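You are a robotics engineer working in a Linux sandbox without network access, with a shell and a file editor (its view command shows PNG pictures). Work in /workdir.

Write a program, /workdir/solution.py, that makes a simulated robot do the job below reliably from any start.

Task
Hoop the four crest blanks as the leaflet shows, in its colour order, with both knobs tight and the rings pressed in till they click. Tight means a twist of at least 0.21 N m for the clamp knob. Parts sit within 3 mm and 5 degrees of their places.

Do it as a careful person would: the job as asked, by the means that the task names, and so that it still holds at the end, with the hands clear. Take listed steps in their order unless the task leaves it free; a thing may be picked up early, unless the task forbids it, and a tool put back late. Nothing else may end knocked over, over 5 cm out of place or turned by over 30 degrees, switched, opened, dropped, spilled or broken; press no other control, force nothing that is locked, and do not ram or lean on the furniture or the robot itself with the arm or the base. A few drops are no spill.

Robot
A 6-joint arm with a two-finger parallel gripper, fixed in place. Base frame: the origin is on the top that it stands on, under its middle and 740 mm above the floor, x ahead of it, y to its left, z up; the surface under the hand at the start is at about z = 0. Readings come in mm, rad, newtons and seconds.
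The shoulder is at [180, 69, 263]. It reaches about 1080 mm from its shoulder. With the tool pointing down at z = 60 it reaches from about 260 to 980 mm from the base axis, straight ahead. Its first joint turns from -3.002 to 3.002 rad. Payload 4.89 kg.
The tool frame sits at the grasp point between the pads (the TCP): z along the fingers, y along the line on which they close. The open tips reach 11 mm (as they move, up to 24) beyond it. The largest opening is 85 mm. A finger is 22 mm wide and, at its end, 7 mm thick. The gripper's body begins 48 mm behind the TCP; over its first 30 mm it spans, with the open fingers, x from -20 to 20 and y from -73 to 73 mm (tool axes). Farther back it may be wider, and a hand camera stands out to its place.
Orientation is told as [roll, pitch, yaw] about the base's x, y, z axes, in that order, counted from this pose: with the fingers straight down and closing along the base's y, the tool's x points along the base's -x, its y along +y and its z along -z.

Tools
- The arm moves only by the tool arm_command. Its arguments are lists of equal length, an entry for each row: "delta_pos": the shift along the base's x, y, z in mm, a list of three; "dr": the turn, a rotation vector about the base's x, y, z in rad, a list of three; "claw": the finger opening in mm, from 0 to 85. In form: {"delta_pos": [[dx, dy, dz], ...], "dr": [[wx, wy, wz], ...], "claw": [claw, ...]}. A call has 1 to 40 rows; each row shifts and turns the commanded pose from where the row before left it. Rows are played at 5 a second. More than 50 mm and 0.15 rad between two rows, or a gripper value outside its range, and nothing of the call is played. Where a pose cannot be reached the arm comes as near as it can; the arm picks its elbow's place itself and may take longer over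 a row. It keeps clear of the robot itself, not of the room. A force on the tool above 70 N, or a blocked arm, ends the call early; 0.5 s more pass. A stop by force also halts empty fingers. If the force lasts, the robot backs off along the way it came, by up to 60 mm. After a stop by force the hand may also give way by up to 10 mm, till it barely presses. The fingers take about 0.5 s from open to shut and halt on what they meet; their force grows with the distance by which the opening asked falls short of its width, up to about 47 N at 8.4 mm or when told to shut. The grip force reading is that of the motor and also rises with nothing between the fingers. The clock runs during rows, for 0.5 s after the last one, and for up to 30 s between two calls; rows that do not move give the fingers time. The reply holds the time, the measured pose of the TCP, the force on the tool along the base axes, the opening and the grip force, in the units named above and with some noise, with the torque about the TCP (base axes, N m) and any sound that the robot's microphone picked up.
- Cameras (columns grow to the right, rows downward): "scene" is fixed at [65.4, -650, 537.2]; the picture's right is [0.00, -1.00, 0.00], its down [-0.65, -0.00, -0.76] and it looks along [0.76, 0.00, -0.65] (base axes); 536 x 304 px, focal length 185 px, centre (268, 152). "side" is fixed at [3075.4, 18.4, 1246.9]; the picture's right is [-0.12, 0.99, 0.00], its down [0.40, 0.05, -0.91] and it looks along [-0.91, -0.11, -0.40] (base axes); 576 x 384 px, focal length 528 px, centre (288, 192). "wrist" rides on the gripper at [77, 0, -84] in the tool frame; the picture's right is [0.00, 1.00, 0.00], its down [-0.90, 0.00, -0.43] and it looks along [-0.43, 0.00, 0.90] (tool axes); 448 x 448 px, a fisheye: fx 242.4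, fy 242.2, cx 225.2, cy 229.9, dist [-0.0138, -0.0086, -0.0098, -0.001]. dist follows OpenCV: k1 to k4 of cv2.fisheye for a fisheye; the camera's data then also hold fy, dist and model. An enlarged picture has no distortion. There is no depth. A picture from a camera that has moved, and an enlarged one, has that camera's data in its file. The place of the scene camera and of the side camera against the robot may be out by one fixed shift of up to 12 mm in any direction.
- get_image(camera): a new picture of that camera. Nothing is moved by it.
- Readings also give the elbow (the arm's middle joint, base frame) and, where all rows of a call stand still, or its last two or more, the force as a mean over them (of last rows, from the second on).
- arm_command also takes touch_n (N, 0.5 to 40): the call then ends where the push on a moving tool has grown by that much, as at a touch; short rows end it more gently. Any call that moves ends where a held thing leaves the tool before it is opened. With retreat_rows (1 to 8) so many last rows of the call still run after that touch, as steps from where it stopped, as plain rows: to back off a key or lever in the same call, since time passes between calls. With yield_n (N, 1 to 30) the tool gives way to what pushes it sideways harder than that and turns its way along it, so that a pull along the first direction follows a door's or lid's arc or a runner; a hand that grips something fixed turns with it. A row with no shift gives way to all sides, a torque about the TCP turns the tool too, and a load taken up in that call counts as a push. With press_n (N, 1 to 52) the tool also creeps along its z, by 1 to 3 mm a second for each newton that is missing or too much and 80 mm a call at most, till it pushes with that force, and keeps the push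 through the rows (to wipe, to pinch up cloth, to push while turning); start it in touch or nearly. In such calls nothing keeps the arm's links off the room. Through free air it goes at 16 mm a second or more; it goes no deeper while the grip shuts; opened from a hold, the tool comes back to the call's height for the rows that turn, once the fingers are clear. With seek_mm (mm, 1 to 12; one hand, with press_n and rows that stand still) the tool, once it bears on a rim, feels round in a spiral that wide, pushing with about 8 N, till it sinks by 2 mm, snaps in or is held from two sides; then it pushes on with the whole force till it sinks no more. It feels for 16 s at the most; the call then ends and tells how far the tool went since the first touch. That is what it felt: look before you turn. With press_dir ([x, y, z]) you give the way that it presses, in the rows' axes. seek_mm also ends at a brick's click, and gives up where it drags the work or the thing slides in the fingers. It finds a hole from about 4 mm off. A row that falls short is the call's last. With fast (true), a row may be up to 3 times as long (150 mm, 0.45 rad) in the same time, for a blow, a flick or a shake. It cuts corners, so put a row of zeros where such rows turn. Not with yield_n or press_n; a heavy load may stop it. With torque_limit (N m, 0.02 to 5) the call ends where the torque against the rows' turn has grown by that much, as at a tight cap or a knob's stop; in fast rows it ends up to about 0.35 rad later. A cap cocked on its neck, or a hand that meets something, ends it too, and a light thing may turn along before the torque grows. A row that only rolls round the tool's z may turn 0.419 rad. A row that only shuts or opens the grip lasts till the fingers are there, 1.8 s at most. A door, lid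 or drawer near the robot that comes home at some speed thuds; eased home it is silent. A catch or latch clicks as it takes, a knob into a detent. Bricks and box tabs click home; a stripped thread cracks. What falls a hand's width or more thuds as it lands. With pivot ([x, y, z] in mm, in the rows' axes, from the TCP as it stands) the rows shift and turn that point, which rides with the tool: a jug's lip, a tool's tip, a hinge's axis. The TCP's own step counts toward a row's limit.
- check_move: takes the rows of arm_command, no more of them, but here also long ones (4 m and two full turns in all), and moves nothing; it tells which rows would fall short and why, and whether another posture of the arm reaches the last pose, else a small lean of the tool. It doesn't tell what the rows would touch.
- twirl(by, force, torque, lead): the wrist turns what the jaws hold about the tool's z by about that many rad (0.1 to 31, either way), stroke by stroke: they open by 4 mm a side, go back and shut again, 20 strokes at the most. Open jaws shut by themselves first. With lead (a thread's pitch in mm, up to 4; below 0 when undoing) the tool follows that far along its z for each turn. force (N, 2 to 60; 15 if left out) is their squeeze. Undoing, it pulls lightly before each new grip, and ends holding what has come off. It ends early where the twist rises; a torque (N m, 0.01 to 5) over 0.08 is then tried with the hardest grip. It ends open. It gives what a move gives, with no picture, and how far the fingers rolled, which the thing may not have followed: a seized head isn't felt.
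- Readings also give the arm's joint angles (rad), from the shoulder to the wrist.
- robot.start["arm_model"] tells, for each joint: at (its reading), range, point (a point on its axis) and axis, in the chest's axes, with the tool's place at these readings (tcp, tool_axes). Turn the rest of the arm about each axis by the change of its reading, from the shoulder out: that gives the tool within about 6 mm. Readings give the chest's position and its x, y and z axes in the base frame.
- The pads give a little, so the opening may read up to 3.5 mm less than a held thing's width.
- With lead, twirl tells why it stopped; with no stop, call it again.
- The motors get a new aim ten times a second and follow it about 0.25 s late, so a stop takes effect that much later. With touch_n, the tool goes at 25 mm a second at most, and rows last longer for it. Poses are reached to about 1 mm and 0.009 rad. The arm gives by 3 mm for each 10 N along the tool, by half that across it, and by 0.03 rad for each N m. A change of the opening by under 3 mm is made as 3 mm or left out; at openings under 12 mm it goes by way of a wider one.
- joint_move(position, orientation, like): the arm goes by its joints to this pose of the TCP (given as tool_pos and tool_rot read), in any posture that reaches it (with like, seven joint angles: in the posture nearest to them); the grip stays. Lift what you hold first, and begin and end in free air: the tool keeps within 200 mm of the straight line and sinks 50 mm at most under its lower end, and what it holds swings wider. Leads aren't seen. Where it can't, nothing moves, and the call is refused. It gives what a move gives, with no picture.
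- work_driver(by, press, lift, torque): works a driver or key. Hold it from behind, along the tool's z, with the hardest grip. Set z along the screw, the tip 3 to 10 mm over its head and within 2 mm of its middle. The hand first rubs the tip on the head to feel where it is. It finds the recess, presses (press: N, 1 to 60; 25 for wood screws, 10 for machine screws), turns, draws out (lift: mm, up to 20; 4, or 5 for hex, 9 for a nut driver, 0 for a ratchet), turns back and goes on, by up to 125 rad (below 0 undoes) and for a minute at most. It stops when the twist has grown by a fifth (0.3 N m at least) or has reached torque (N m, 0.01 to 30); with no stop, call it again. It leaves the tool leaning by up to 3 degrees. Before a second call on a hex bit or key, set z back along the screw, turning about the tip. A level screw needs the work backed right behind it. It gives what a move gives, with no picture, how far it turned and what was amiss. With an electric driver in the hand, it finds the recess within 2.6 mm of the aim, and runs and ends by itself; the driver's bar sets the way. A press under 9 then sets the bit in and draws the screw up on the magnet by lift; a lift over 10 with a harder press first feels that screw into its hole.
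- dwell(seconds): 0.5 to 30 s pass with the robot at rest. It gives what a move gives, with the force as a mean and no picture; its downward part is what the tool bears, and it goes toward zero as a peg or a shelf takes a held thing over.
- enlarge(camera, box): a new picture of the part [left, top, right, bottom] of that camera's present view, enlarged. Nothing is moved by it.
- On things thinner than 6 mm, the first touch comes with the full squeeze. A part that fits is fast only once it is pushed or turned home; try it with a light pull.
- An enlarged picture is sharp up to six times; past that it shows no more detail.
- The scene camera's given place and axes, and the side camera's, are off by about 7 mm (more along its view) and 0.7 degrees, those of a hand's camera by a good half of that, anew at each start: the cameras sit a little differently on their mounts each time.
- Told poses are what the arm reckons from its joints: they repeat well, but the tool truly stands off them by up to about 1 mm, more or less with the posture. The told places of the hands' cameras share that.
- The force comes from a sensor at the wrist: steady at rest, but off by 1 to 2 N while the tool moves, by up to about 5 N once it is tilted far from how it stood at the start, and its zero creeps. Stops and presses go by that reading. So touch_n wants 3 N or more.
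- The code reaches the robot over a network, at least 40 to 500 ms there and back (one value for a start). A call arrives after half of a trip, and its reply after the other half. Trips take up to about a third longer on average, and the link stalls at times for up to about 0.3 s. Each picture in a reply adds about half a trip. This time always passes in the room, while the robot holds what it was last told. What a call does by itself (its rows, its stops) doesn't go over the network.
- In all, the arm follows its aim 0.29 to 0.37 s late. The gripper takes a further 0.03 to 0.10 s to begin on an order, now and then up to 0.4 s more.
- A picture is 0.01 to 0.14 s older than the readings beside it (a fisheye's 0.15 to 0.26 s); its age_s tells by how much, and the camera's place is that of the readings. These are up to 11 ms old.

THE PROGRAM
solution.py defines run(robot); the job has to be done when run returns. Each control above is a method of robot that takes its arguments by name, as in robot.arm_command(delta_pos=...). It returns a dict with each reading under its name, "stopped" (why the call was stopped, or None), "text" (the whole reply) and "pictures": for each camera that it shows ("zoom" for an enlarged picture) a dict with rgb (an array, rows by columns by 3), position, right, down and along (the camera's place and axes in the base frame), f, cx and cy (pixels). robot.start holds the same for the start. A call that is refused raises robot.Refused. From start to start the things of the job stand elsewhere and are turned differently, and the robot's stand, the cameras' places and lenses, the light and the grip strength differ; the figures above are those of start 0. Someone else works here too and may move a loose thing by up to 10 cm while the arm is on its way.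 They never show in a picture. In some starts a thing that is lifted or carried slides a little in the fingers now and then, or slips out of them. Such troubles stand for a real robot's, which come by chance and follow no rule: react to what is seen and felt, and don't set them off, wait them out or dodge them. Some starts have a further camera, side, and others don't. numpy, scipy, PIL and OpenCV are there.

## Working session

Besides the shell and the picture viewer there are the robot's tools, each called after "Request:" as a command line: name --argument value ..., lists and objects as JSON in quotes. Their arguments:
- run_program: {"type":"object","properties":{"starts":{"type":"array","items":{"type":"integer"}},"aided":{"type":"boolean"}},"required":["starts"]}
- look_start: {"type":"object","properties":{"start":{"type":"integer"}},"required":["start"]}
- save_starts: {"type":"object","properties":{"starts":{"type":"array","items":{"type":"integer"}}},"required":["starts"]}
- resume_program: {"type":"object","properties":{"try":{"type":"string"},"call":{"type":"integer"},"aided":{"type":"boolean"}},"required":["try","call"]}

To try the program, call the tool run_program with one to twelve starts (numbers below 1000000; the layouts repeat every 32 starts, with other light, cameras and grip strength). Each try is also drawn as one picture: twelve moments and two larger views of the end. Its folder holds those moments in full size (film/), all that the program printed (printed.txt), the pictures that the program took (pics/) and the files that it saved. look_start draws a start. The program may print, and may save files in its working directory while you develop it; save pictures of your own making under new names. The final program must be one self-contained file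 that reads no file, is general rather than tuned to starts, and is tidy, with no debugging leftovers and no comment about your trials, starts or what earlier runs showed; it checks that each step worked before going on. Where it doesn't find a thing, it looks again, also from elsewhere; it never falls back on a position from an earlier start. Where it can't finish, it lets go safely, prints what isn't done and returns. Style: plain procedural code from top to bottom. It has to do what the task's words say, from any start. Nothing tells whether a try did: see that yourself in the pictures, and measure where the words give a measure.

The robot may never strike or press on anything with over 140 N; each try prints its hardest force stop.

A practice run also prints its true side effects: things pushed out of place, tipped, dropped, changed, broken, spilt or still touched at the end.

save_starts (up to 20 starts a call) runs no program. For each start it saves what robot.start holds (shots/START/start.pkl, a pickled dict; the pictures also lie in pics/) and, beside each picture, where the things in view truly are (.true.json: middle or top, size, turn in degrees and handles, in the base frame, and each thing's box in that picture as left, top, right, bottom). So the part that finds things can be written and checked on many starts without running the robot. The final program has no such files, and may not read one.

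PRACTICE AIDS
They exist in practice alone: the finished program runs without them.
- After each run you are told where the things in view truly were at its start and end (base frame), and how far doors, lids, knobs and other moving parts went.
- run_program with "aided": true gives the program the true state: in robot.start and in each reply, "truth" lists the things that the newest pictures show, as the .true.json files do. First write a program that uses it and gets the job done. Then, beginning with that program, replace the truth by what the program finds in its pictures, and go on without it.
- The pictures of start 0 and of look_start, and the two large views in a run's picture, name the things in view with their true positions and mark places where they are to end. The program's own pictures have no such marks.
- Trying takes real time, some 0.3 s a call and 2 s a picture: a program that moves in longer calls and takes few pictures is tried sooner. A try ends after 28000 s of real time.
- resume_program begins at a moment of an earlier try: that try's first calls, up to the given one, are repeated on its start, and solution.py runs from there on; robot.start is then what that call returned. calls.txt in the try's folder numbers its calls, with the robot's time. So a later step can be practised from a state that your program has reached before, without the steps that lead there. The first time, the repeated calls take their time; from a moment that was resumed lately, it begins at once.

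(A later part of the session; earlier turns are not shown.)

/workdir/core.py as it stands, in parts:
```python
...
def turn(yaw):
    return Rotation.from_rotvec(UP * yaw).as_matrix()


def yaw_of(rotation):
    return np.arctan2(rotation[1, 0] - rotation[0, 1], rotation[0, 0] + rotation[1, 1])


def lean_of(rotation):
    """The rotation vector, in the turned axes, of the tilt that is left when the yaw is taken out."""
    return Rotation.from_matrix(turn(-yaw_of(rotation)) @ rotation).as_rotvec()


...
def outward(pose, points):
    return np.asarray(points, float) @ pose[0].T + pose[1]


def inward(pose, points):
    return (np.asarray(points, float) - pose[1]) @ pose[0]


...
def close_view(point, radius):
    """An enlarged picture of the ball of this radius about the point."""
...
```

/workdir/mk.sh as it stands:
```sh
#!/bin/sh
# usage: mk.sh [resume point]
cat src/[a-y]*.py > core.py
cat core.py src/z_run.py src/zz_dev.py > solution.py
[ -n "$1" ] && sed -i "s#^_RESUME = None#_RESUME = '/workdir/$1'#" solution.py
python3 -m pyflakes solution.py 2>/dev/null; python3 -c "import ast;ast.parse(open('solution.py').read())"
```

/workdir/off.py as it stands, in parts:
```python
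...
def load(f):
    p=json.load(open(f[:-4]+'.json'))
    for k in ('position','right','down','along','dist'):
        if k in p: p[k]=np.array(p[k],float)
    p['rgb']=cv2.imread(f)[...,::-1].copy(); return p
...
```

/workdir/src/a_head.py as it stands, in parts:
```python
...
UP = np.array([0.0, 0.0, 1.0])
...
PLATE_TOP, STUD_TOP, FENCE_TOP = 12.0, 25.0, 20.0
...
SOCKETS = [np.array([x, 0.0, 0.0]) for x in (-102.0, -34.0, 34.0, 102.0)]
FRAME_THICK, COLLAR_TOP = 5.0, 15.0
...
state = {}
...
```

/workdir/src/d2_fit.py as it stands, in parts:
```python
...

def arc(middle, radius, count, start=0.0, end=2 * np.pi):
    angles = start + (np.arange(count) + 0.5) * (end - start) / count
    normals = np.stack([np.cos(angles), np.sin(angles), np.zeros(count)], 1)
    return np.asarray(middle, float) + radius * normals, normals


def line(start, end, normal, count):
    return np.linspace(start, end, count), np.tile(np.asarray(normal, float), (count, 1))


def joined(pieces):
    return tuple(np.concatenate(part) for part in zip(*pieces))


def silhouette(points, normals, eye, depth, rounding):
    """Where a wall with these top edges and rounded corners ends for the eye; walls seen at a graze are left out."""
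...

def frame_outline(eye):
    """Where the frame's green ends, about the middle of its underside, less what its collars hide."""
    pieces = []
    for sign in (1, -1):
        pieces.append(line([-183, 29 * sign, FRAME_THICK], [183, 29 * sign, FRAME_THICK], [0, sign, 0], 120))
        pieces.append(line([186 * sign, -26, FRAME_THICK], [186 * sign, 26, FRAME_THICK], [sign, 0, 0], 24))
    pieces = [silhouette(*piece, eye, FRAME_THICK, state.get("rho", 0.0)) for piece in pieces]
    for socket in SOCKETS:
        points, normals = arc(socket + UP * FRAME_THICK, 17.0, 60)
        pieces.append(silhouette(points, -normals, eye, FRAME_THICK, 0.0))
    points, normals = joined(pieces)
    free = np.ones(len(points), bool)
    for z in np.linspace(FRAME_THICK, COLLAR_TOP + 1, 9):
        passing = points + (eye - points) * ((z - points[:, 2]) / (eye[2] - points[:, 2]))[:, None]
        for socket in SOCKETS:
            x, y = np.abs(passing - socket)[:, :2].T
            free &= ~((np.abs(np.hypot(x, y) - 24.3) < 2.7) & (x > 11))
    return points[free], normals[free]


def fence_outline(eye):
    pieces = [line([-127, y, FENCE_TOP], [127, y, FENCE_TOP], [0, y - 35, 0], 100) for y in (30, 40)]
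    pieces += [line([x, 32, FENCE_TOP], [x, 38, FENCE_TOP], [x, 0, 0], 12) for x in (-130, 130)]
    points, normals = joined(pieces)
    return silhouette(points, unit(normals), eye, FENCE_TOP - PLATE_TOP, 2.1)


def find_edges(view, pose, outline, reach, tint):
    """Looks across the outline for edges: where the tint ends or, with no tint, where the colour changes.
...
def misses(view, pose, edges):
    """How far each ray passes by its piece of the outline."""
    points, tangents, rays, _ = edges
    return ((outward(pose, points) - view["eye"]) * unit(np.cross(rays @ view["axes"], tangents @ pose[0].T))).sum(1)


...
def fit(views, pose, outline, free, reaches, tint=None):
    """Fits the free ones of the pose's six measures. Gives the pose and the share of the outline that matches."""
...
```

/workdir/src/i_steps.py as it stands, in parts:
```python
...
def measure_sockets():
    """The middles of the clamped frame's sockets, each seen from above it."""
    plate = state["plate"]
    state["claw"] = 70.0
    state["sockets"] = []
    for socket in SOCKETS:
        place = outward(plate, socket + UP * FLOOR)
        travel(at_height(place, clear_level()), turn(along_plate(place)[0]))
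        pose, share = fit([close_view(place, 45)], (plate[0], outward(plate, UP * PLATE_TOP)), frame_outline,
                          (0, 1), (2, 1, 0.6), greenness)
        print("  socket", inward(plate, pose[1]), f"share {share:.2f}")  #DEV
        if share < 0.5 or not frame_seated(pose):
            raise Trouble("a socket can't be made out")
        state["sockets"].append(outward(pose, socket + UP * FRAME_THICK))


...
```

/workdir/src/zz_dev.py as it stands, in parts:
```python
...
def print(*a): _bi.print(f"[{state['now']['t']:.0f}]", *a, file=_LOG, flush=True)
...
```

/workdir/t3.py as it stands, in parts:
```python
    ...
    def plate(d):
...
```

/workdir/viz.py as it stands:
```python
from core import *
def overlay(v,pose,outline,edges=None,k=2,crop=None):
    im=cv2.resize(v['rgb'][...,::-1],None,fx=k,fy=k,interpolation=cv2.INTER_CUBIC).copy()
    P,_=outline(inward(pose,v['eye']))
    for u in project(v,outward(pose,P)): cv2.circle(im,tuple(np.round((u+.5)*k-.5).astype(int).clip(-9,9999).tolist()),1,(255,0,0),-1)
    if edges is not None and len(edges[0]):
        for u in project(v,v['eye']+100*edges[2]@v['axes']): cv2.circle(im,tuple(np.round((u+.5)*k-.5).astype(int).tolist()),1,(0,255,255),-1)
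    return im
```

View /workdir/v/a.png

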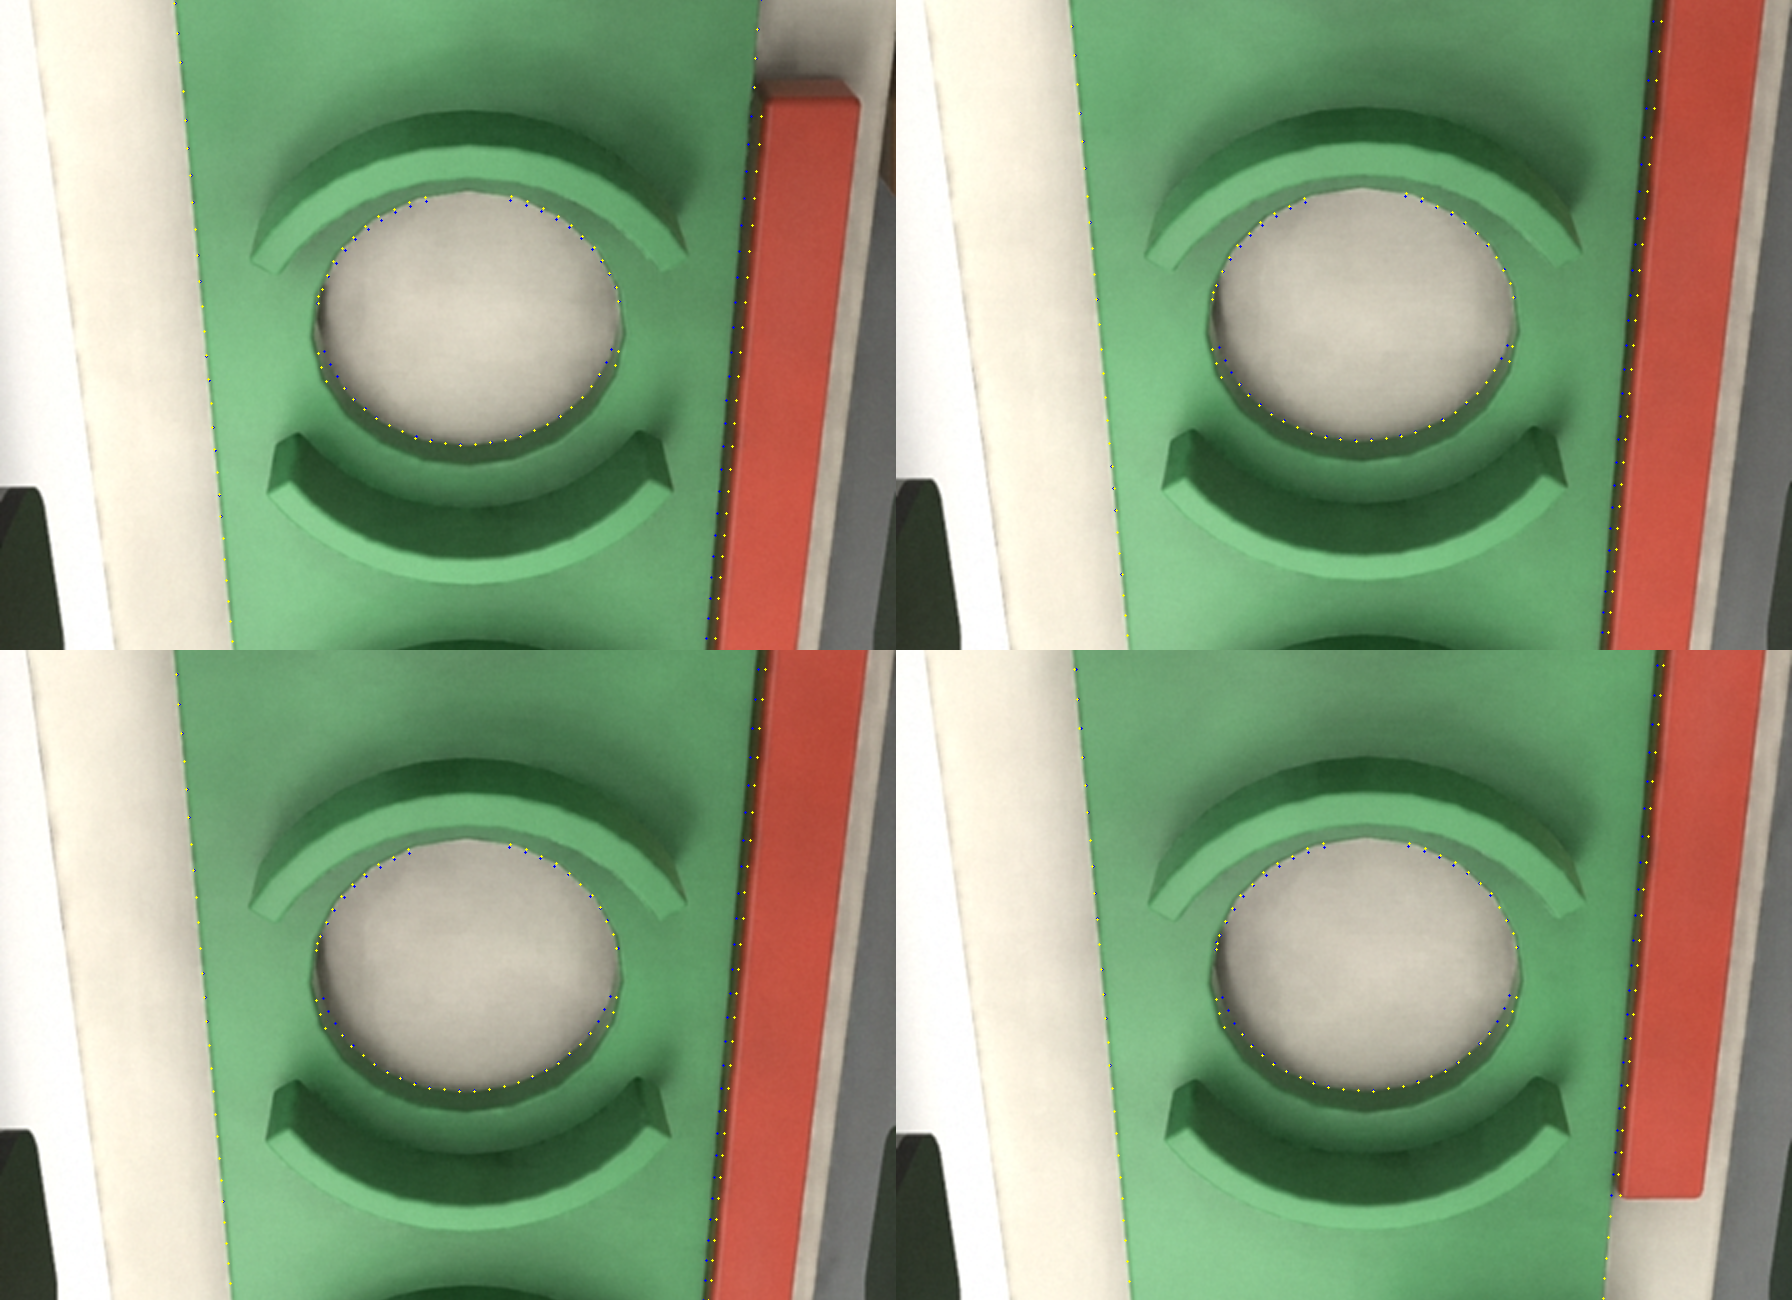

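```bash
cd /workdir; python3 - <<'E'
p='src/d2_fit.py'; s=open(p).read()
old=s[s.index('def frame_outline(eye):'):s.index('def fence_outline')]
new='''def past_collars(pieces, eye):
    """The pieces of the frame's outline, less what its collars hide from the eye."""
    points, normals = joined(pieces)
    free = np.ones(len(points), bool)
    for z in np.linspace(FRAME_THICK, COLLAR_TOP + 1, 9):
        passing = points + (eye - points) * ((z - points[:, 2]) / (eye[2] - points[:, 2]))[:, None]
        for socket in SOCKETS:
            x, y = np.abs(passing - socket)[:, :2].T
            free &= ~((np.abs(np.hypot(x, y) - 24.3) < 2.7) & (x > 11))
    return points[free], normals[free]


def window_outline(eye):
    """Where the frame's green ends in its four windows, about the middle of its underside."""
    circles = [arc(socket + UP * FRAME_THICK, WR[0], 60) for socket in SOCKETS]
    return past_collars([silhouette(points, -normals, eye, FRAME_THICK, 0.0) for points, normals in circles], eye)


def frame_outline(eye):
    sides = [line([-183, y, FRAME_THICK], [183, y, FRAME_THICK], [0, np.sign(y), 0], 120) for y in (-29, 29)]
    sides += [line([x, -26, FRAME_THICK], [x, 26, FRAME_THICK], [np.sign(x), 0, 0], 24) for x in (-186, 186)]
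    return joined([past_collars([silhouette(*side, eye, FRAME_THICK, WR[1]) for side in sides], eye), window_outline(eye)])


'''
s=s.replace(old,new)
s=s.replace('def arc(','WR=[17,0]\ndef arc(')
open(p,'w').write(s)
E
./mk.sh; cat > t11.py <<'E'
import pickle,sys,time
from viz import *
np.set_printoptions(suppress=True,precision=2,linewidth=200)
d=pickle.load(open('runs/016_start11/dump.pkl','rb'))
state.update(d['state']); plate=state['plate']
for r in (17,17.2,17.35,17.5,17.7):
  WR[0]=r; o=[]
  for v in d['views']:
    if v['call'] in (145,147,149,151):
        pose=(plate[0], outward(plate, UP * PLATE_TOP))
        pose,sh=fit([v],pose,window_outline,(0,1),(2,1,.6),greenness)
        e=find_edges(v,pose,window_outline,1,greenness)
        o.append((inward(plate,pose[1])[:2],round(sh,2),np.median(misses(v,pose,e)).round(2)))
  print(r,*[f'{a} {b} {c}|' for a,b,c in o])
d=pickle.load(open('runs/014_start11/dump.pkl','rb'))
V={v['call']:v for v in d['views']}
WR[0]=17.35
for rho in (0,.6,1.2,2):
  WR[1]=rho
  for calls,g in (((34,35),(turn(.122),np.array([510,-179,12.]))),((64,65),(np.eye(3),np.array([499,-273,38.]))),((72,73),(plate[0], outward(plate, UP * PLATE_TOP)))):
    vs=[V[c] for c in calls]
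    pose,sh=fit(vs,g,frame_outline,range(6),(6,3,1.5,1,.7),greenness)
    print(rho,calls,inward(plate,pose[1]),lean_of(pose[0])*1e3,np.degrees(yaw_of(pose[0])).round(2),round(sh,2))
E
python3 t11.py
```

```text
17 [0.5  0.13] 0.68 0.09| [0.47 0.3 ] 0.76 0.08| [1.02 0.99] 0.74 0.1| [0.25 0.68] 0.8 0.11|
17.2 [0.35 0.07] 0.84 -0.03| [0.38 0.26] 0.79 -0.05| [0.9  0.94] 0.81 -0.03| [0.14 0.63] 0.85 -0.02|
17.35 [ 0.31 -0.1 ] 0.65 -0.11| [ 0.34 -0.02] 0.55 -0.11| [0.82 0.77] 0.55 -0.12| [0.04 0.78] 0.58 -0.12|
17.5 [ 0.28 -0.36] 0.58 -0.13| [0.04 0.22] 0.45 -0.15| [0.64 0.7 ] 0.42 -0.15| [0.   1.12] 0.52 -0.13|
17.7 [ 0.24 -0.67] 0.56 -0.08| [-0.21  0.06] 0.5 -0.08| [0.3  0.81] 0.47 -0.08| [-0.46  0.51] 0.51 -0.11|
0 (34, 35) [10.9  96.12 12.13] [2.99 8.8  0.  ] 6.76 0.62
0 (64, 65) [-0.21  0.51 38.11] [-14.8   -0.25  -0.  ] 0.38 0.73
0 (72, 73) [ 0.05  0.83 11.97] [9.55 2.98 0.  ] 0.1 0.78
0.6 (34, 35) [10.99 96.01 12.52] [12.52  9.28  0.  ] 6.78 0.61
0.6 (64, 65) [-0.11  0.35 38.3 ] [-4.61  0.09 -0.  ] 0.39 0.7
0.6 (72, 73) [ 0.06  0.66 12.44] [16.54  2.99  0.  ] 0.1 0.78
1.2 (34, 35) [11.07 95.92 12.89] [23.8   9.55 -0.  ] 6.79 0.57
1.2 (64, 65) [-0.08  0.11 38.54] [-0.23  0.16 -0.  ] 0.39 0.69
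1.2 (72, 73) [ 0.06  0.43 12.7 ] [9.61 2.86 0.  ] 0.11 0.74
2 (34, 35) [11.08 95.88 13.13] [45.55  9.7  -0.  ] 6.79 0.46
2 (64, 65) [-0.04 -0.22 38.88] [ 5.41  0.36 -0.  ] 0.39 0.61
2 (72, 73) [ 0.09  0.2  13.09] [12.25  3.08  0.  ] 0.1 0.78
```

```bash
cd /workdir; python3 - <<'E'
p='src/d2_fit.py'; s=open(p).read()
s=s.replace('WR=[17,0]\n','').replace('WR[0]','17.2').replace('WR[1]','0.0')
open(p,'w').write(s)
p='src/i_steps.py'; s=open(p).read()
s=s.replace('''(plate[0], outward(plate, UP * PLATE_TOP)), frame_outline,
                          (0, 1), (2, 1, 0.6), greenness)
''','''(plate[0], outward(plate, UP * PLATE_TOP)), window_outline,
                          (0, 1), (2, 1, 0.6), greenness)
        for _ in range(2): print("   again", inward(plate, fit([close_view(place, 45)], pose, window_outline, (0, 1), (2, 1, 0.6), greenness)[0][1]))  #DEV
''')
open(p,'w').write(s)
E
./mk.sh
```

```text
(no output)
```

Request:
run_program --starts '[11]' --aided true

```text
start 11: the program ran to its end; ended at 1100 s after 472 calls; force stops 4, the hardest at 87 N; side effects: none; picture: runs/018_start11/film.png
truly, at the start (base frame, mm): crest frame middle [510.0, -179.0, 20.0], turned 7.0 degrees; backing disc middle [183.0, -427.0, 20.0], turned -4.0 degrees; crest blank middle [811.0, -145.0, 21.0], turned 24.0 degrees; backing disc middle [188.0, -352.0, 20.0], turned -4.0 degrees; crest blank middle [871.0, -283.0, 21.0], turned 24.0 degrees; backing disc middle [193.0, -277.0, 20.0], turned -4.0 degrees; crest blank middle [781.0, -77.0, 21.0], turned 24.0 degrees; backing disc middle [198.0, -202.0, 20.0], turned -4.0 degrees; crest blank middle [841.0, -214.0, 21.0], turned 24.0 degrees; clamp knob middle [571.0, -340.0, 11.0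], turned 99.0 degrees; clamp knob middle [807.0, -440.0, 11.0], turned -164.0 degrees; hoop ring middle [285.0, -352.0, 7.0], turned -176.0 degrees; hoop ring middle [404.0, -396.0, 7.0], turned -93.0 degrees; hoop ring middle [488.0, -369.0, 7.0], turned 43.0 degrees; hoop ring middle [687.0, -392.0, 7.0], turned -74.0 degrees; frame rest middle [510.0, -179.0, 6.0], turned 7.0 degrees
truly, at the end (base frame, mm): crest frame middle [500.0, -275.0, 20.0], turned 0.0 degrees; backing disc middle [602.0, -274.0, 18.0], turned 87.0 degrees; crest blank middle [397.0, -275.0, 21.0], turned 45.0 degrees; backing disc middle [534.0, -275.0, 18.0], turned 88.0 degrees; crest blank middle [466.0, -276.0, 21.0], turned 53.0 degrees; backing disc middle [398.0, -275.0, 18.0], turned 82.0 degrees; crest blank middle [534.0, -275.0, 21.0], turned 16.0 degrees; backing disc middle [466.0, -275.0, 18.0], turned 62.0 degrees; crest blank middle [602.0, -275.0, 21.0], turned 48.0 degrees; clamp knob middle [332.0, -263.0, 28.0], turned 149.0 degrees; clamp knob middle [668.0, -263.0, 28.0], turned -144.0 degrees; hoop ring middle [602.0, -275.0, 30.0], turned -101.0 degrees; hoop ring middle [398.0, -275.0, 30.0], turned -30.0 degrees; hoop ring middle [466.0, -275.0, 30.0], turned 98.0 degrees; hoop ring middle [534.0, -275.0, 30.0], turned -32.0 degrees; frame rest middle [510.0, -179.0, 6.0], turned 7.0 degrees
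```

```bash
cd /workdir; cut -c1-200 runs/018_start11/log.txt | grep -v "stock\|measure"; grep -n "press_n\|check_move.*short" runs/018_start11/calls.log | cut -c1-330 | tail -30
```

```text
[0] STEP finding the plate and reading the leaflet 0
[33] calibrate 0.9566666666666667 [-1.03 -0.53 -3.83 -7.15 -5.26  5.49  2.85 -3.74 -6.31] 0.07655710338211463
[54] drawing [109.15 213.07  59.  ] 78 [ 0.01 -2.29  0.8  -1.49] [0.81 0.36 0.79 0.28] 0.66 -0.04 0.79
[54] STEP frame 29
[70]   frame [10.19 95.97 12.16] yaw 6.61 [ 4.92  5.67 -0.  ] share 0.70 [1.58 0.02]
[83]   frame in hand [ 0.19 -0.68  0.17] [-13.93  -2.24  -0.6 ] share 0.69
[90]   frame lowered [-167.87   11.81   13.09  168.13   12.09   12.61]
[94]   frame [-0.02  0.76 12.15] yaw 0.02 [14.97  2.42  0.  ] share 0.83 [0.51 0.02]
[94] STEP knob 1 49
[103]   take knob [ 570.15 -340.84   22.  ] swing -0.75 lean [ 0.  0. -0.]
[115]   in hand: moved [-1.28 -0.27 -0.42] ray [-1.62 -0.27  0.  ] axis [ 0.    0.01 -0.  ] TRUTH clamp knob [-0.87 -0.52 -0.1 ] tilt 0
[122]   lowered: off [-0.12  0.22] underside 24.187595808657093
[141]   height 44.740524096682
[290]   height 38.940524096682
[291] STEP knob 2 85
[298]   take knob [ 806.48 -439.98   22.  ] swing 0.0 lean [0. 0. 0.]
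[308]   in hand: moved [-0.41 -0.43 -0.4 ] ray [-0.73 -0.44  0.  ] axis [ 0.    0.01 -0.  ] TRUTH clamp knob [-0.17 -0.8  -0.1 ] tilt 0
[312]   lowered: off [0.11 0.07] underside 23.80225379539167
[332]   height 44.540524096682
[477]   height 38.740524096682
[478] STEP finding the sockets 118
[481]    again [ 0.52  0.08 12.  ]
[481]    again [ 0.48  0.09 12.  ]
[481]   socket [ 0.51  0.04 12.  ] share 0.86
[484]    again [ 0.73  0.38 12.  ]
[484]    again [ 0.74  0.38 12.  ]
[484]   socket [ 0.8   0.27 12.  ] share 0.84
[486]    again [ 0.42  0.34 12.  ]
[486]    again [ 0.32  0.34 12.  ]
[486]   socket [ 0.45  0.3  12.  ] share 0.82
[488]    again [ 0.36  0.27 12.  ]
[488]    again [ 0.34  0.27 12.  ]
[488]   socket [ 0.41  0.27 12.  ] share 0.91
[488] STEP backing 1 134
[496]   take backing [ 192.28 -277.55   21.  ] swing 0.0 lean [0. 0. 0.]
[508]   in hand: moved [-1.05 -1.03  0.18] ray [-0.91 -1.03  0.  ] axis [-0.01  0.    0.  ] TRUTH backing disc [-0.75 -0.74  0.3 ] tilt 1
[513]   lowered: off [ 0.26 -0.58] underside 20.37138256799293
[526]   height 18.97900211696917
[527] STEP backing 2 156
[533]   take backing [ 197.46 -202.76   21.  ] swing 0.45 lean [ 0.   0.2 -0. ]
[545]   in hand: moved [-0.66 -1.26 -0.2 ] ray [-0.82 -1.26  0.  ] axis [-0.02  0.01 -0.  ] TRUTH backing disc [-0.69 -0.86  0.16] tilt 1
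[550]   lowered: off [-0.09 -0.33] underside 21.638242599320087
[560]   height 18.679002116969173
[561] STEP backing 3 177
[568]   take backing [ 187.68 -352.27   21.  ] swing -0.0 lean [0. 0. 0.]
[580]   in hand: moved [-0.1  -0.86 -0.37] ray [-0.38 -0.86  0.  ] axis [-0.01  0.01 -0.  ] TRUTH backing disc [-0.72 -0.91  0.  ] tilt 1
[586]   lowered: off [ 0.45 -0.22] underside 19.39798987085113
[597]   height 18.87900211696917
[598] STEP backing 4 198
[604]   take backing [ 183.03 -427.11   21.  ] swing -0.0 lean [0. 0. 0.]
[615]   in hand: moved [-0.67 -0.42 -0.03] ray [-0.69 -0.42  0.  ] axis [-0.01 -0.   -0.  ] TRUTH backing disc [-1.1 -0.5  0.2] tilt 0
[620]   lowered: off [-0.34 -0.4 ] underside 19.800918611256566
[630]   height 18.679002116969173
[631] STEP blank 1 216
[637]   take blank [ 810.  -145.5   22. ] swing -0.0 lean [0. 0. 0.]
[650]   in hand: moved [ 0.07  0.17 -0.25] ray [-0.12  0.17  0.  ] axis [ 0.01 -0.   -0.  ] TRUTH crest blank [-0.07  0.18 -0.3 ] tilt 0
[654]   lowered: off [-0.1   0.59] underside 25.898390058334854
[655]   in hand: moved [ 0.35 -0.12 -0.46] ray [ 0.   -0.12  0.  ] axis [ 0.01 -0.01 -0.  ] TRUTH crest blank [ 0.65  0.21 -0.6 ] tilt 0
[659]   lowered: off [ 0.66 -0.33] underside 26.502037719547246
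[660]   in hand: moved [ 0.37  0.07 -0.37] ray [0.08 0.07 0.  ] axis [ 0.01 -0.01 -0.  ] TRUTH crest blank [ 0.18 -0.29 -0.5 ] tilt 0
[664]   lowered: off [-0.35 -0.25] underside 26.497636201332234
[666]   in hand: moved [ 0.55  0.05 -0.43] ray [0.22 0.05 0.  ] axis [ 0.   -0.01 -0.  ] TRUTH crest blank [ 0.32  0.39 -0.6 ] tilt 1
[670]   lowered: off [0.35 0.27] underside 21.70322681245483
[680]   height 21.47900211696917
[681] STEP blank 2 251
[686]   take blank [ 870.58 -282.56   22.  ] swing -0.0 lean [0. 0. 0.]
[697]   in hand: moved [ 0.18 -0.85 -0.31] ray [-0.05 -0.86  0.  ] axis [ 0.01  0.01 -0.  ] TRUTH crest blank [ 0.07 -0.41  0.2 ] tilt 1
[701]   lowered: off [0.21 0.16] underside 26.504282131772758
[703]   in hand: moved [ 0.1   0.21 -0.27] ray [-0.1   0.21  0.  ] axis [-0.01  0.   -0.  ] TRUTH crest blank [ 0.47 -0.05 -0.  ] tilt 1
[709]   lowered: off [ 0.99 -0.08] underside 26.100262537883587
[710]   in hand: moved [ 0.06 -0.29 -0.29] ray [-0.16 -0.29  0.  ] axis [-0.04  0.01 -0.  ] TRUTH crest blank [ 0.37 -0.25  0.1 ] tilt 3
[715]   lowered: off [ 0.83 -0.18] underside 27.299947315008026
[717]   in hand: moved [ 0.05  0.17 -0.08] ray [-0.01  0.17  0.  ] axis [-0.04  0.01 -0.  ] TRUTH crest blank [0.28 0.43 0.4 ] tilt 3
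[722]   lowered: off [-0.13  0.22] underside 20.706093115208585
[731]   height 21.779002116969167
[732] STEP blank 3 286
[740]   take blank [780.02 -76.5   22.  ] swing 0.45 lean [0. 0. 0.]
[751]   in hand: moved [ 0.29 -0.5  -0.03] ray [ 0.27 -0.5   0.  ] axis [ 0.01 -0.   -0.  ] TRUTH crest blank [ 0.78 -0.21  0.3 ] tilt 0
[756]   lowered: off [-0.03 -0.14] underside 21.001962168439157
[766]   height 21.679002116969173
[767] STEP blank 4 306
[772]   take blank [ 840.45 -214.01   22.  ] swing -0.0 lean [0. 0. 0.]
[782]   in hand: moved [ 0.39  0.01 -0.26] ray [0.19 0.01 0.  ] axis [ 0.01 -0.01 -0.  ] TRUTH crest blank [ 0.41 -0.02  0.1 ] tilt 0
[786]   lowered: off [-0.07 -0.12] underside 21.70160630836935
[796]   height 21.279002116969167
[797] STEP ring 1 324
[802]   take ring [ 403.59 -396.48   15.  ] swing -0.0 lean [0. 0. 0.]
[812]   in hand: moved [-0.15 -0.38 -0.09] ray [-0.22 -0.38  0.  ] axis [-0.01  0.   -0.  ] TRUTH hoop ring [ 0.16 -0.7   0.51] tilt 0
[817]   lowered: off [ 0.16 -0.12] underside 23.50166892716308
[820] STEP pressing ring 1 338
[828]   height 38.4217551740758
[830]   pressed 37.3217551740758 snap
[832] STEP ring 2 345
[837]   take ring [ 487.39 -368.67   15.  ] swing -0.0 lean [ 0.  0. -0.]
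[847]   in hand: moved [ 0.   -0.32 -0.46] ray [-0.36 -0.33  0.  ] axis [-0.01 -0.   -0.  ] TRUTH hoop ring [ 0.27 -0.91 -0.01] tilt 0
[852]   lowered: off [-0.15 -0.04] underside 23.70044771925979
[855] STEP pressing ring 2 359
[860]   height 38.3217551740758
[863]   pressed 36.0217551740758 snap
[905]   height 37.2217551740758
[907]   pressed 37.0217551740758 None
[916]   height 37.2217551740758
[918] STEP ring 3 386
[922]   take ring [ 686.23 -392.14   15.  ] swing -0.0 lean [0. 0. 0.]
[933]   in hand: moved [ 0.21 -0.17 -0.66] ray [-0.31 -0.17  0.  ] axis [-0.  0. -0.] TRUTH hoop ring [ 0.61 -0.03 -0.01] tilt 0
[940]   lowered: off [-0.22  0.23] underside 23.702989230860027
[943] STEP pressing ring 3 402
[948]   height 38.0217551740758
[951]   pressed 36.5217551740758 snap
[999]   height 36.8217551740758
[1001]   pressed 36.8217551740758 None
[1010]   height 37.1217551740758
[1011] STEP ring 4 429
[1016]   take ring [ 284.73 -352.36   15.  ] swing -0.0 lean [0. 0. 0.]
[1028]   in hand: moved [-0.3  -0.39  5.42] ray [ 4.23 -0.34  0.  ] axis [-0.01  0.   -0.  ] TRUTH hoop ring [-0.6  -0.27  5.8 ] tilt 0
[1035]   lowered: off [ 0.46 -0.39] underside 23.01297506829747
[1038] STEP pressing ring 4 445
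[1044]   height 38.1217551740758
[1046]   pressed 36.7217551740758 snap
[1085]   height 36.8217551740758
[1088]   pressed 36.9217551740758 None
[1097]   height 37.0217551740758
[1100] END
65:65 126.2 arm_c {'press_n': 6, 'press_dir': [0, 0, -1], 'pivot': [-0.5767262522947476, -0.5278751299884448, -10.01240419134291]} [0.0, 0.0, 0.0] 20.0 > [332.0, -262.4, 55.5] [-0.005, 0.007, -2.351] F [6.3, 3.2, 3.8] Tz 0.03 w 30.7 47.2 
99:99 316.8 arm_c {'press_n': 6, 'press_dir': [0, 0, -1], 'pivot': [-0.1475240596336107, -0.4569928026984371, -10.29774620460833]} [0.0, 0.0, 0.0] 20.0 > [667.6, -262.5, 55.6] [-0.003, 0.002, -1.831] F [-0.2, 4.4, 5.4] Tz 0.06 w 31.7 49.6 
157:157 check_move {} would fall short: row 9 (row 9: the arm would meet the robot's body; short by 25.0 mm and 0.0 rad; n
344:344 830.4 arm_c {'press_n': 50} [0.0, 0.0, 0.0] 37.0 > [398.2, -275.8, 59.8] [0.002, 0.0, 0.002] F [-3.82, 5.66, 36.96] Tz 0.0 w 35.2 0.0 heard: snap stops so far: 1, the hardest at 87 N stopped in row 8: the force on the tool passed its limit at 87 N (the readings are from after the stop); the c
363:363 863.4 arm_c {'press_n': 50} [0.0, 0.0, 0.0] 37.0 > [466.2, -277.4, 58.5] [0.007, 0.0, 0.007] F [-7.93, 4.35, 41.42] Tz 0.0 w 39.0 12.9 heard: snap stops so far: 1, the hardest at 87 N
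379:379 906.6 arm_c {'press_n': 50} [0.0, 0.0, 0.0] 37.0 > [465.6, -275.4, 59.5] [0.002, 0.003, 0.009] F [-4.15, 3.19, 27.84] Tz -0.01 w 37.8 0.0 stops so far: 2, the hardest at 87 N stopped in row 6: the force on the tool passed its limit at 70 N (the readings are from after the stop); the c
406:406 951.4 arm_c {'press_n': 50} [0.0, 0.0, 0.0] 37.0 > [533.9, -276.1, 59.0] [0.007, 0.002, 0.0] F [-8.85, 5.27, 40.83] Tz 0.01 w 37.8 10.3 heard: snap stops so far: 2, the hardest at 87 N
423:423 1001.2 arm_c {'press_n': 50} [0.0, 0.0, 0.0] 37.0 > [533.8, -277.1, 59.3] [0.005, 0.004, 0.0] F [-7.55, 6.07, 33.81] Tz -0.01 w 36.8 0.0 stops so far: 4, the hardest at 87 N stopped in row 8: the force on the tool passed its limit at 70 N (the readings are from after the stop); the c
449:449 1045.9 arm_c {'press_n': 50} [0.0, 0.0, 0.0] 37.0 > [601.3, -275.4, 59.2] [0.004, 0.0, 0.002] F [-10.19, 6.81, 38.69] Tz -0.05 w 36.8 13.7 heard: snap stops so far: 4, the hardest at 87 N
465:465 1087.5 arm_c {'press_n': 50} [0.0, 0.0, 0.0] 37.0 > [601.8, -276.1, 59.4] [0.006, 0.002, 0.0] F [-9.48, 4.35, 39.05] Tz 0.08 w 36.8 10.8 stops so far: 4, the hardest at 87 N
```

View /workdir/runs/018_start11/film.png

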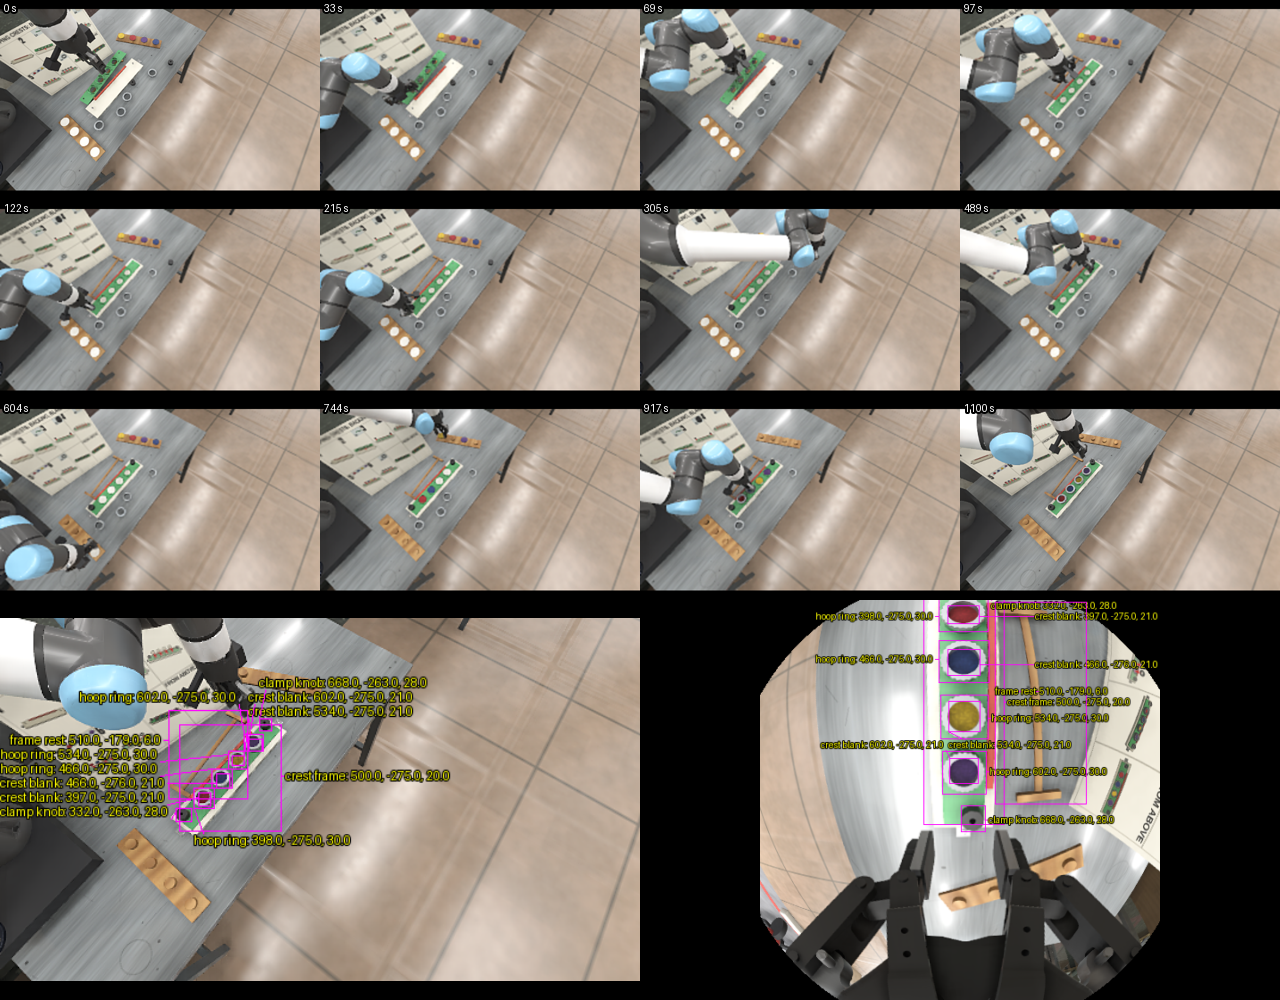

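```bash
cd /workdir; grep "TROUBLE" runs/018_start11/log.txt | cut -c1-220; awk '($1>=336 && $1<=346)||($1>=361 && $1<=366)||($1>=224 && $1<=232)' runs/018_start11/calls.log | cut -c1-400
```

```text
[865] TROUBLE press_ring (1,) stopped in row 3: the held thing left the tool; the commanded pose is now the measured one
[952] TROUBLE press_ring (2,) stopped in row 1: the force on the tool passed its limit at 70 N (the readings are from after the stop); the commanded pose is now the measured one
[1047] TROUBLE press_ring (3,) stopped in row 2: the held thing left the tool; the commanded pose is now the measured one
224 644.4 arm_c  [0.0, 0.0, 28.5] 40.0 > [810.7, -144.8, 65.9] [0.0, 0.0, -0.367] F [0.22, 0.35, -0.66] Tz -0.01 w 43.2 13.3 
225 check_move {} every row is in reach
226 646.2 arm_c  [0.0, -69.5, -0.0] 40.0 > [810.1, -215.0, 66.1] [0.002, 0.0, -0.367] F [0.87, -0.25, -0.72] Tz 0.01 w 43.2 14.1 
227 649.6 arm_c  [-412.3, -59.3, 0.0] 40.0 > [398.0, -273.5, 65.6] [0.003, 0.0, -0.003] F [0.12, 0.25, -0.6] Tz 0.0 w 43.2 13.2 
228 enlarge {'camera': 'wrist', 'box': [144, 201, 305, 362]} 
229 651.3 arm_c  [0.1, -0.2, -16.7] 40.0 > [398.3, -273.9, 49.7] [0.003, 0.0, -0.003] F [0.78, -0.14, 0.06] Tz 0.0 w 43.2 13.3 
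230 653.5 arm_c {'touch_n': 3} [0.0, 0.0, -15.0] 40.0 > [397.7, -273.9, 44.7] [0.003, 0.0, -0.003] F [0.0, -0.3, -0.8] Tz 0.01 w 43.2 13.2 stopped in row 7: the force on the tool changed by as much as was asked; the commanded pose now lies on the ro
231 check_move {} every row is in reach
232 655.0 arm_c  [0.1, -0.5, 21.8] 40.0 > [398.4, -274.7, 66.9] [0.003, 0.0, -0.003] F [0.35, 0.72, -0.5] Tz 0.0 w 43.2 13.9 
336 816.6 arm_c {'touch_n': 3} [0.0, 0.0, -9.0] 44.0 > [397.8, -274.4, 51.0] [-0.004, 0.004, 0.002] F [0.5, 0.1, 0.9] Tz 0.01 w 51.8 48.2 stopped in row 9: the force on the tool changed by as much as was asked; the commanded pose now lies on the ro
337 818.2 arm_c  [0.0, 0.0, 0.0] 56.5 > [397.8, -274.4, 51.0] [-0.004, 0.004, 0.002] F [0.65, 0.11, 0.19] Tz 0.01 w 57.0 0.1 
338 819.6 arm_c  [0.0, 0.0, 24.0] 56.5 > [397.2, -273.5, 75.1] [-0.004, 0.004, 0.002] F [-0.12, 0.06, -1.08] Tz 0.0 w 57.0 0.0 
339 821.1 arm_c  [-0.1, -0.6, 0.0] 37.0 > [397.9, -274.3, 74.9] [0.002, -0.005, 0.002] F [0.04, -0.06, -1.06] Tz -0.01 w 36.8 0.1 
340 822.5 arm_c  [0.0, 0.0, -7.5] 37.0 > [397.8, -274.2, 67.8] [0.002, -0.003, 0.002] F [0.49, 0.01, -0.9] Tz -0.01 w 36.8 0.0 
341 823.9 arm_c  [0.0, -1.0, 0.0] 37.0 > [397.4, -275.9, 67.7] [0.002, -0.003, 0.002] F [0.4, 0.21, -0.71] Tz 0.0 w 36.8 0.2 
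342 825.3 arm_c  [0.0, 1.0, 0.0] 37.0 > [397.7, -274.5, 67.6] [0.002, -0.003, 0.002] F [0.39, 0.05, -0.86] Tz -0.01 w 36.8 0.1 
343 827.9 arm_c {'touch_n': 4} [0.0, 0.0, -11.0] 37.0 > [397.9, -274.7, 60.9] [0.002, -0.003, 0.002] F [0.4, -0.3, 0.4] Tz -0.01 w 36.8 0.1 stopped in row 10: the force on the tool changed by as much as was asked; the commanded pose now lies on the r
344 830.4 arm_c {'press_n': 50} [0.0, 0.0, 0.0] 37.0 > [398.2, -275.8, 59.8] [0.002, 0.0, 0.002] F [-3.82, 5.66, 36.96] Tz 0.0 w 35.2 0.0 heard: snap stops so far: 1, the hardest at 87 N stopped in row 8: the force on the tool passed its limit at 87 N (the readings are from after the stop); the c
345 831.8 arm_c  [0.0, 0.0, 15.2] 37.0 > [397.8, -275.8, 74.7] [0.002, -0.002, 0.002] F [0.28, -0.05, -0.84] Tz -0.02 w 38.1 0.0 stops so far: 1, the hardest at 87 N
346 check_move {} every row is in reach
361 857.5 arm_c  [0.0, -0.0, -7.5] 37.0 > [466.4, -274.5, 67.9] [0.002, 0.002, 0.005] F [0.44, -0.35, 0.06] Tz 0.01 w 36.8 0.0 stops so far: 1, the hardest at 87 N
362 860.4 arm_c {'touch_n': 4} [0.0, 0.0, -11.0] 37.0 > [466.3, -274.4, 60.8] [0.002, 0.002, 0.005] F [0.4, -0.3, 0.2] Tz 0.01 w 36.8 0.1 stops so far: 1, the hardest at 87 N stopped in row 11: the force on the tool changed by as much as was asked; the commanded pose now lies on the r
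363 863.4 arm_c {'press_n': 50} [0.0, 0.0, 0.0] 37.0 > [466.2, -277.4, 58.5] [0.007, 0.0, 0.007] F [-7.93, 4.35, 41.42] Tz 0.0 w 39.0 12.9 heard: snap stops so far: 1, the hardest at 87 N
364 864.8 arm_c  [0.0, 0.0, 16.5] 37.0 > [466.2, -276.4, 59.8] [0.0, 0.002, 0.007] F [-0.65, -1.25, 7.52] Tz -0.01 w 35.8 0.0 stops so far: 1, the hardest at 87 N stopped in row 3: the held thing left the tool; the commanded pose is now the measured one
365 866.2 arm_c  [0.0, 0.0, 15.2] 37.0 > [466.2, -276.5, 74.4] [0.0, 0.0, 0.005] F [0.18, 0.21, -0.84] Tz -0.03 w 35.8 0.1 stops so far: 1, the hardest at 87 N
366 869.8 arm_c  [273.0, 31.4, 155.0] 85.0 > [738.5, -244.6, 229.2] [-0.004, -0.002, -1.571] F [-0.11, 0.39, -0.48] Tz -0.01 w 85.1 0.0 stops so far: 1, the hardest at 87 N
```

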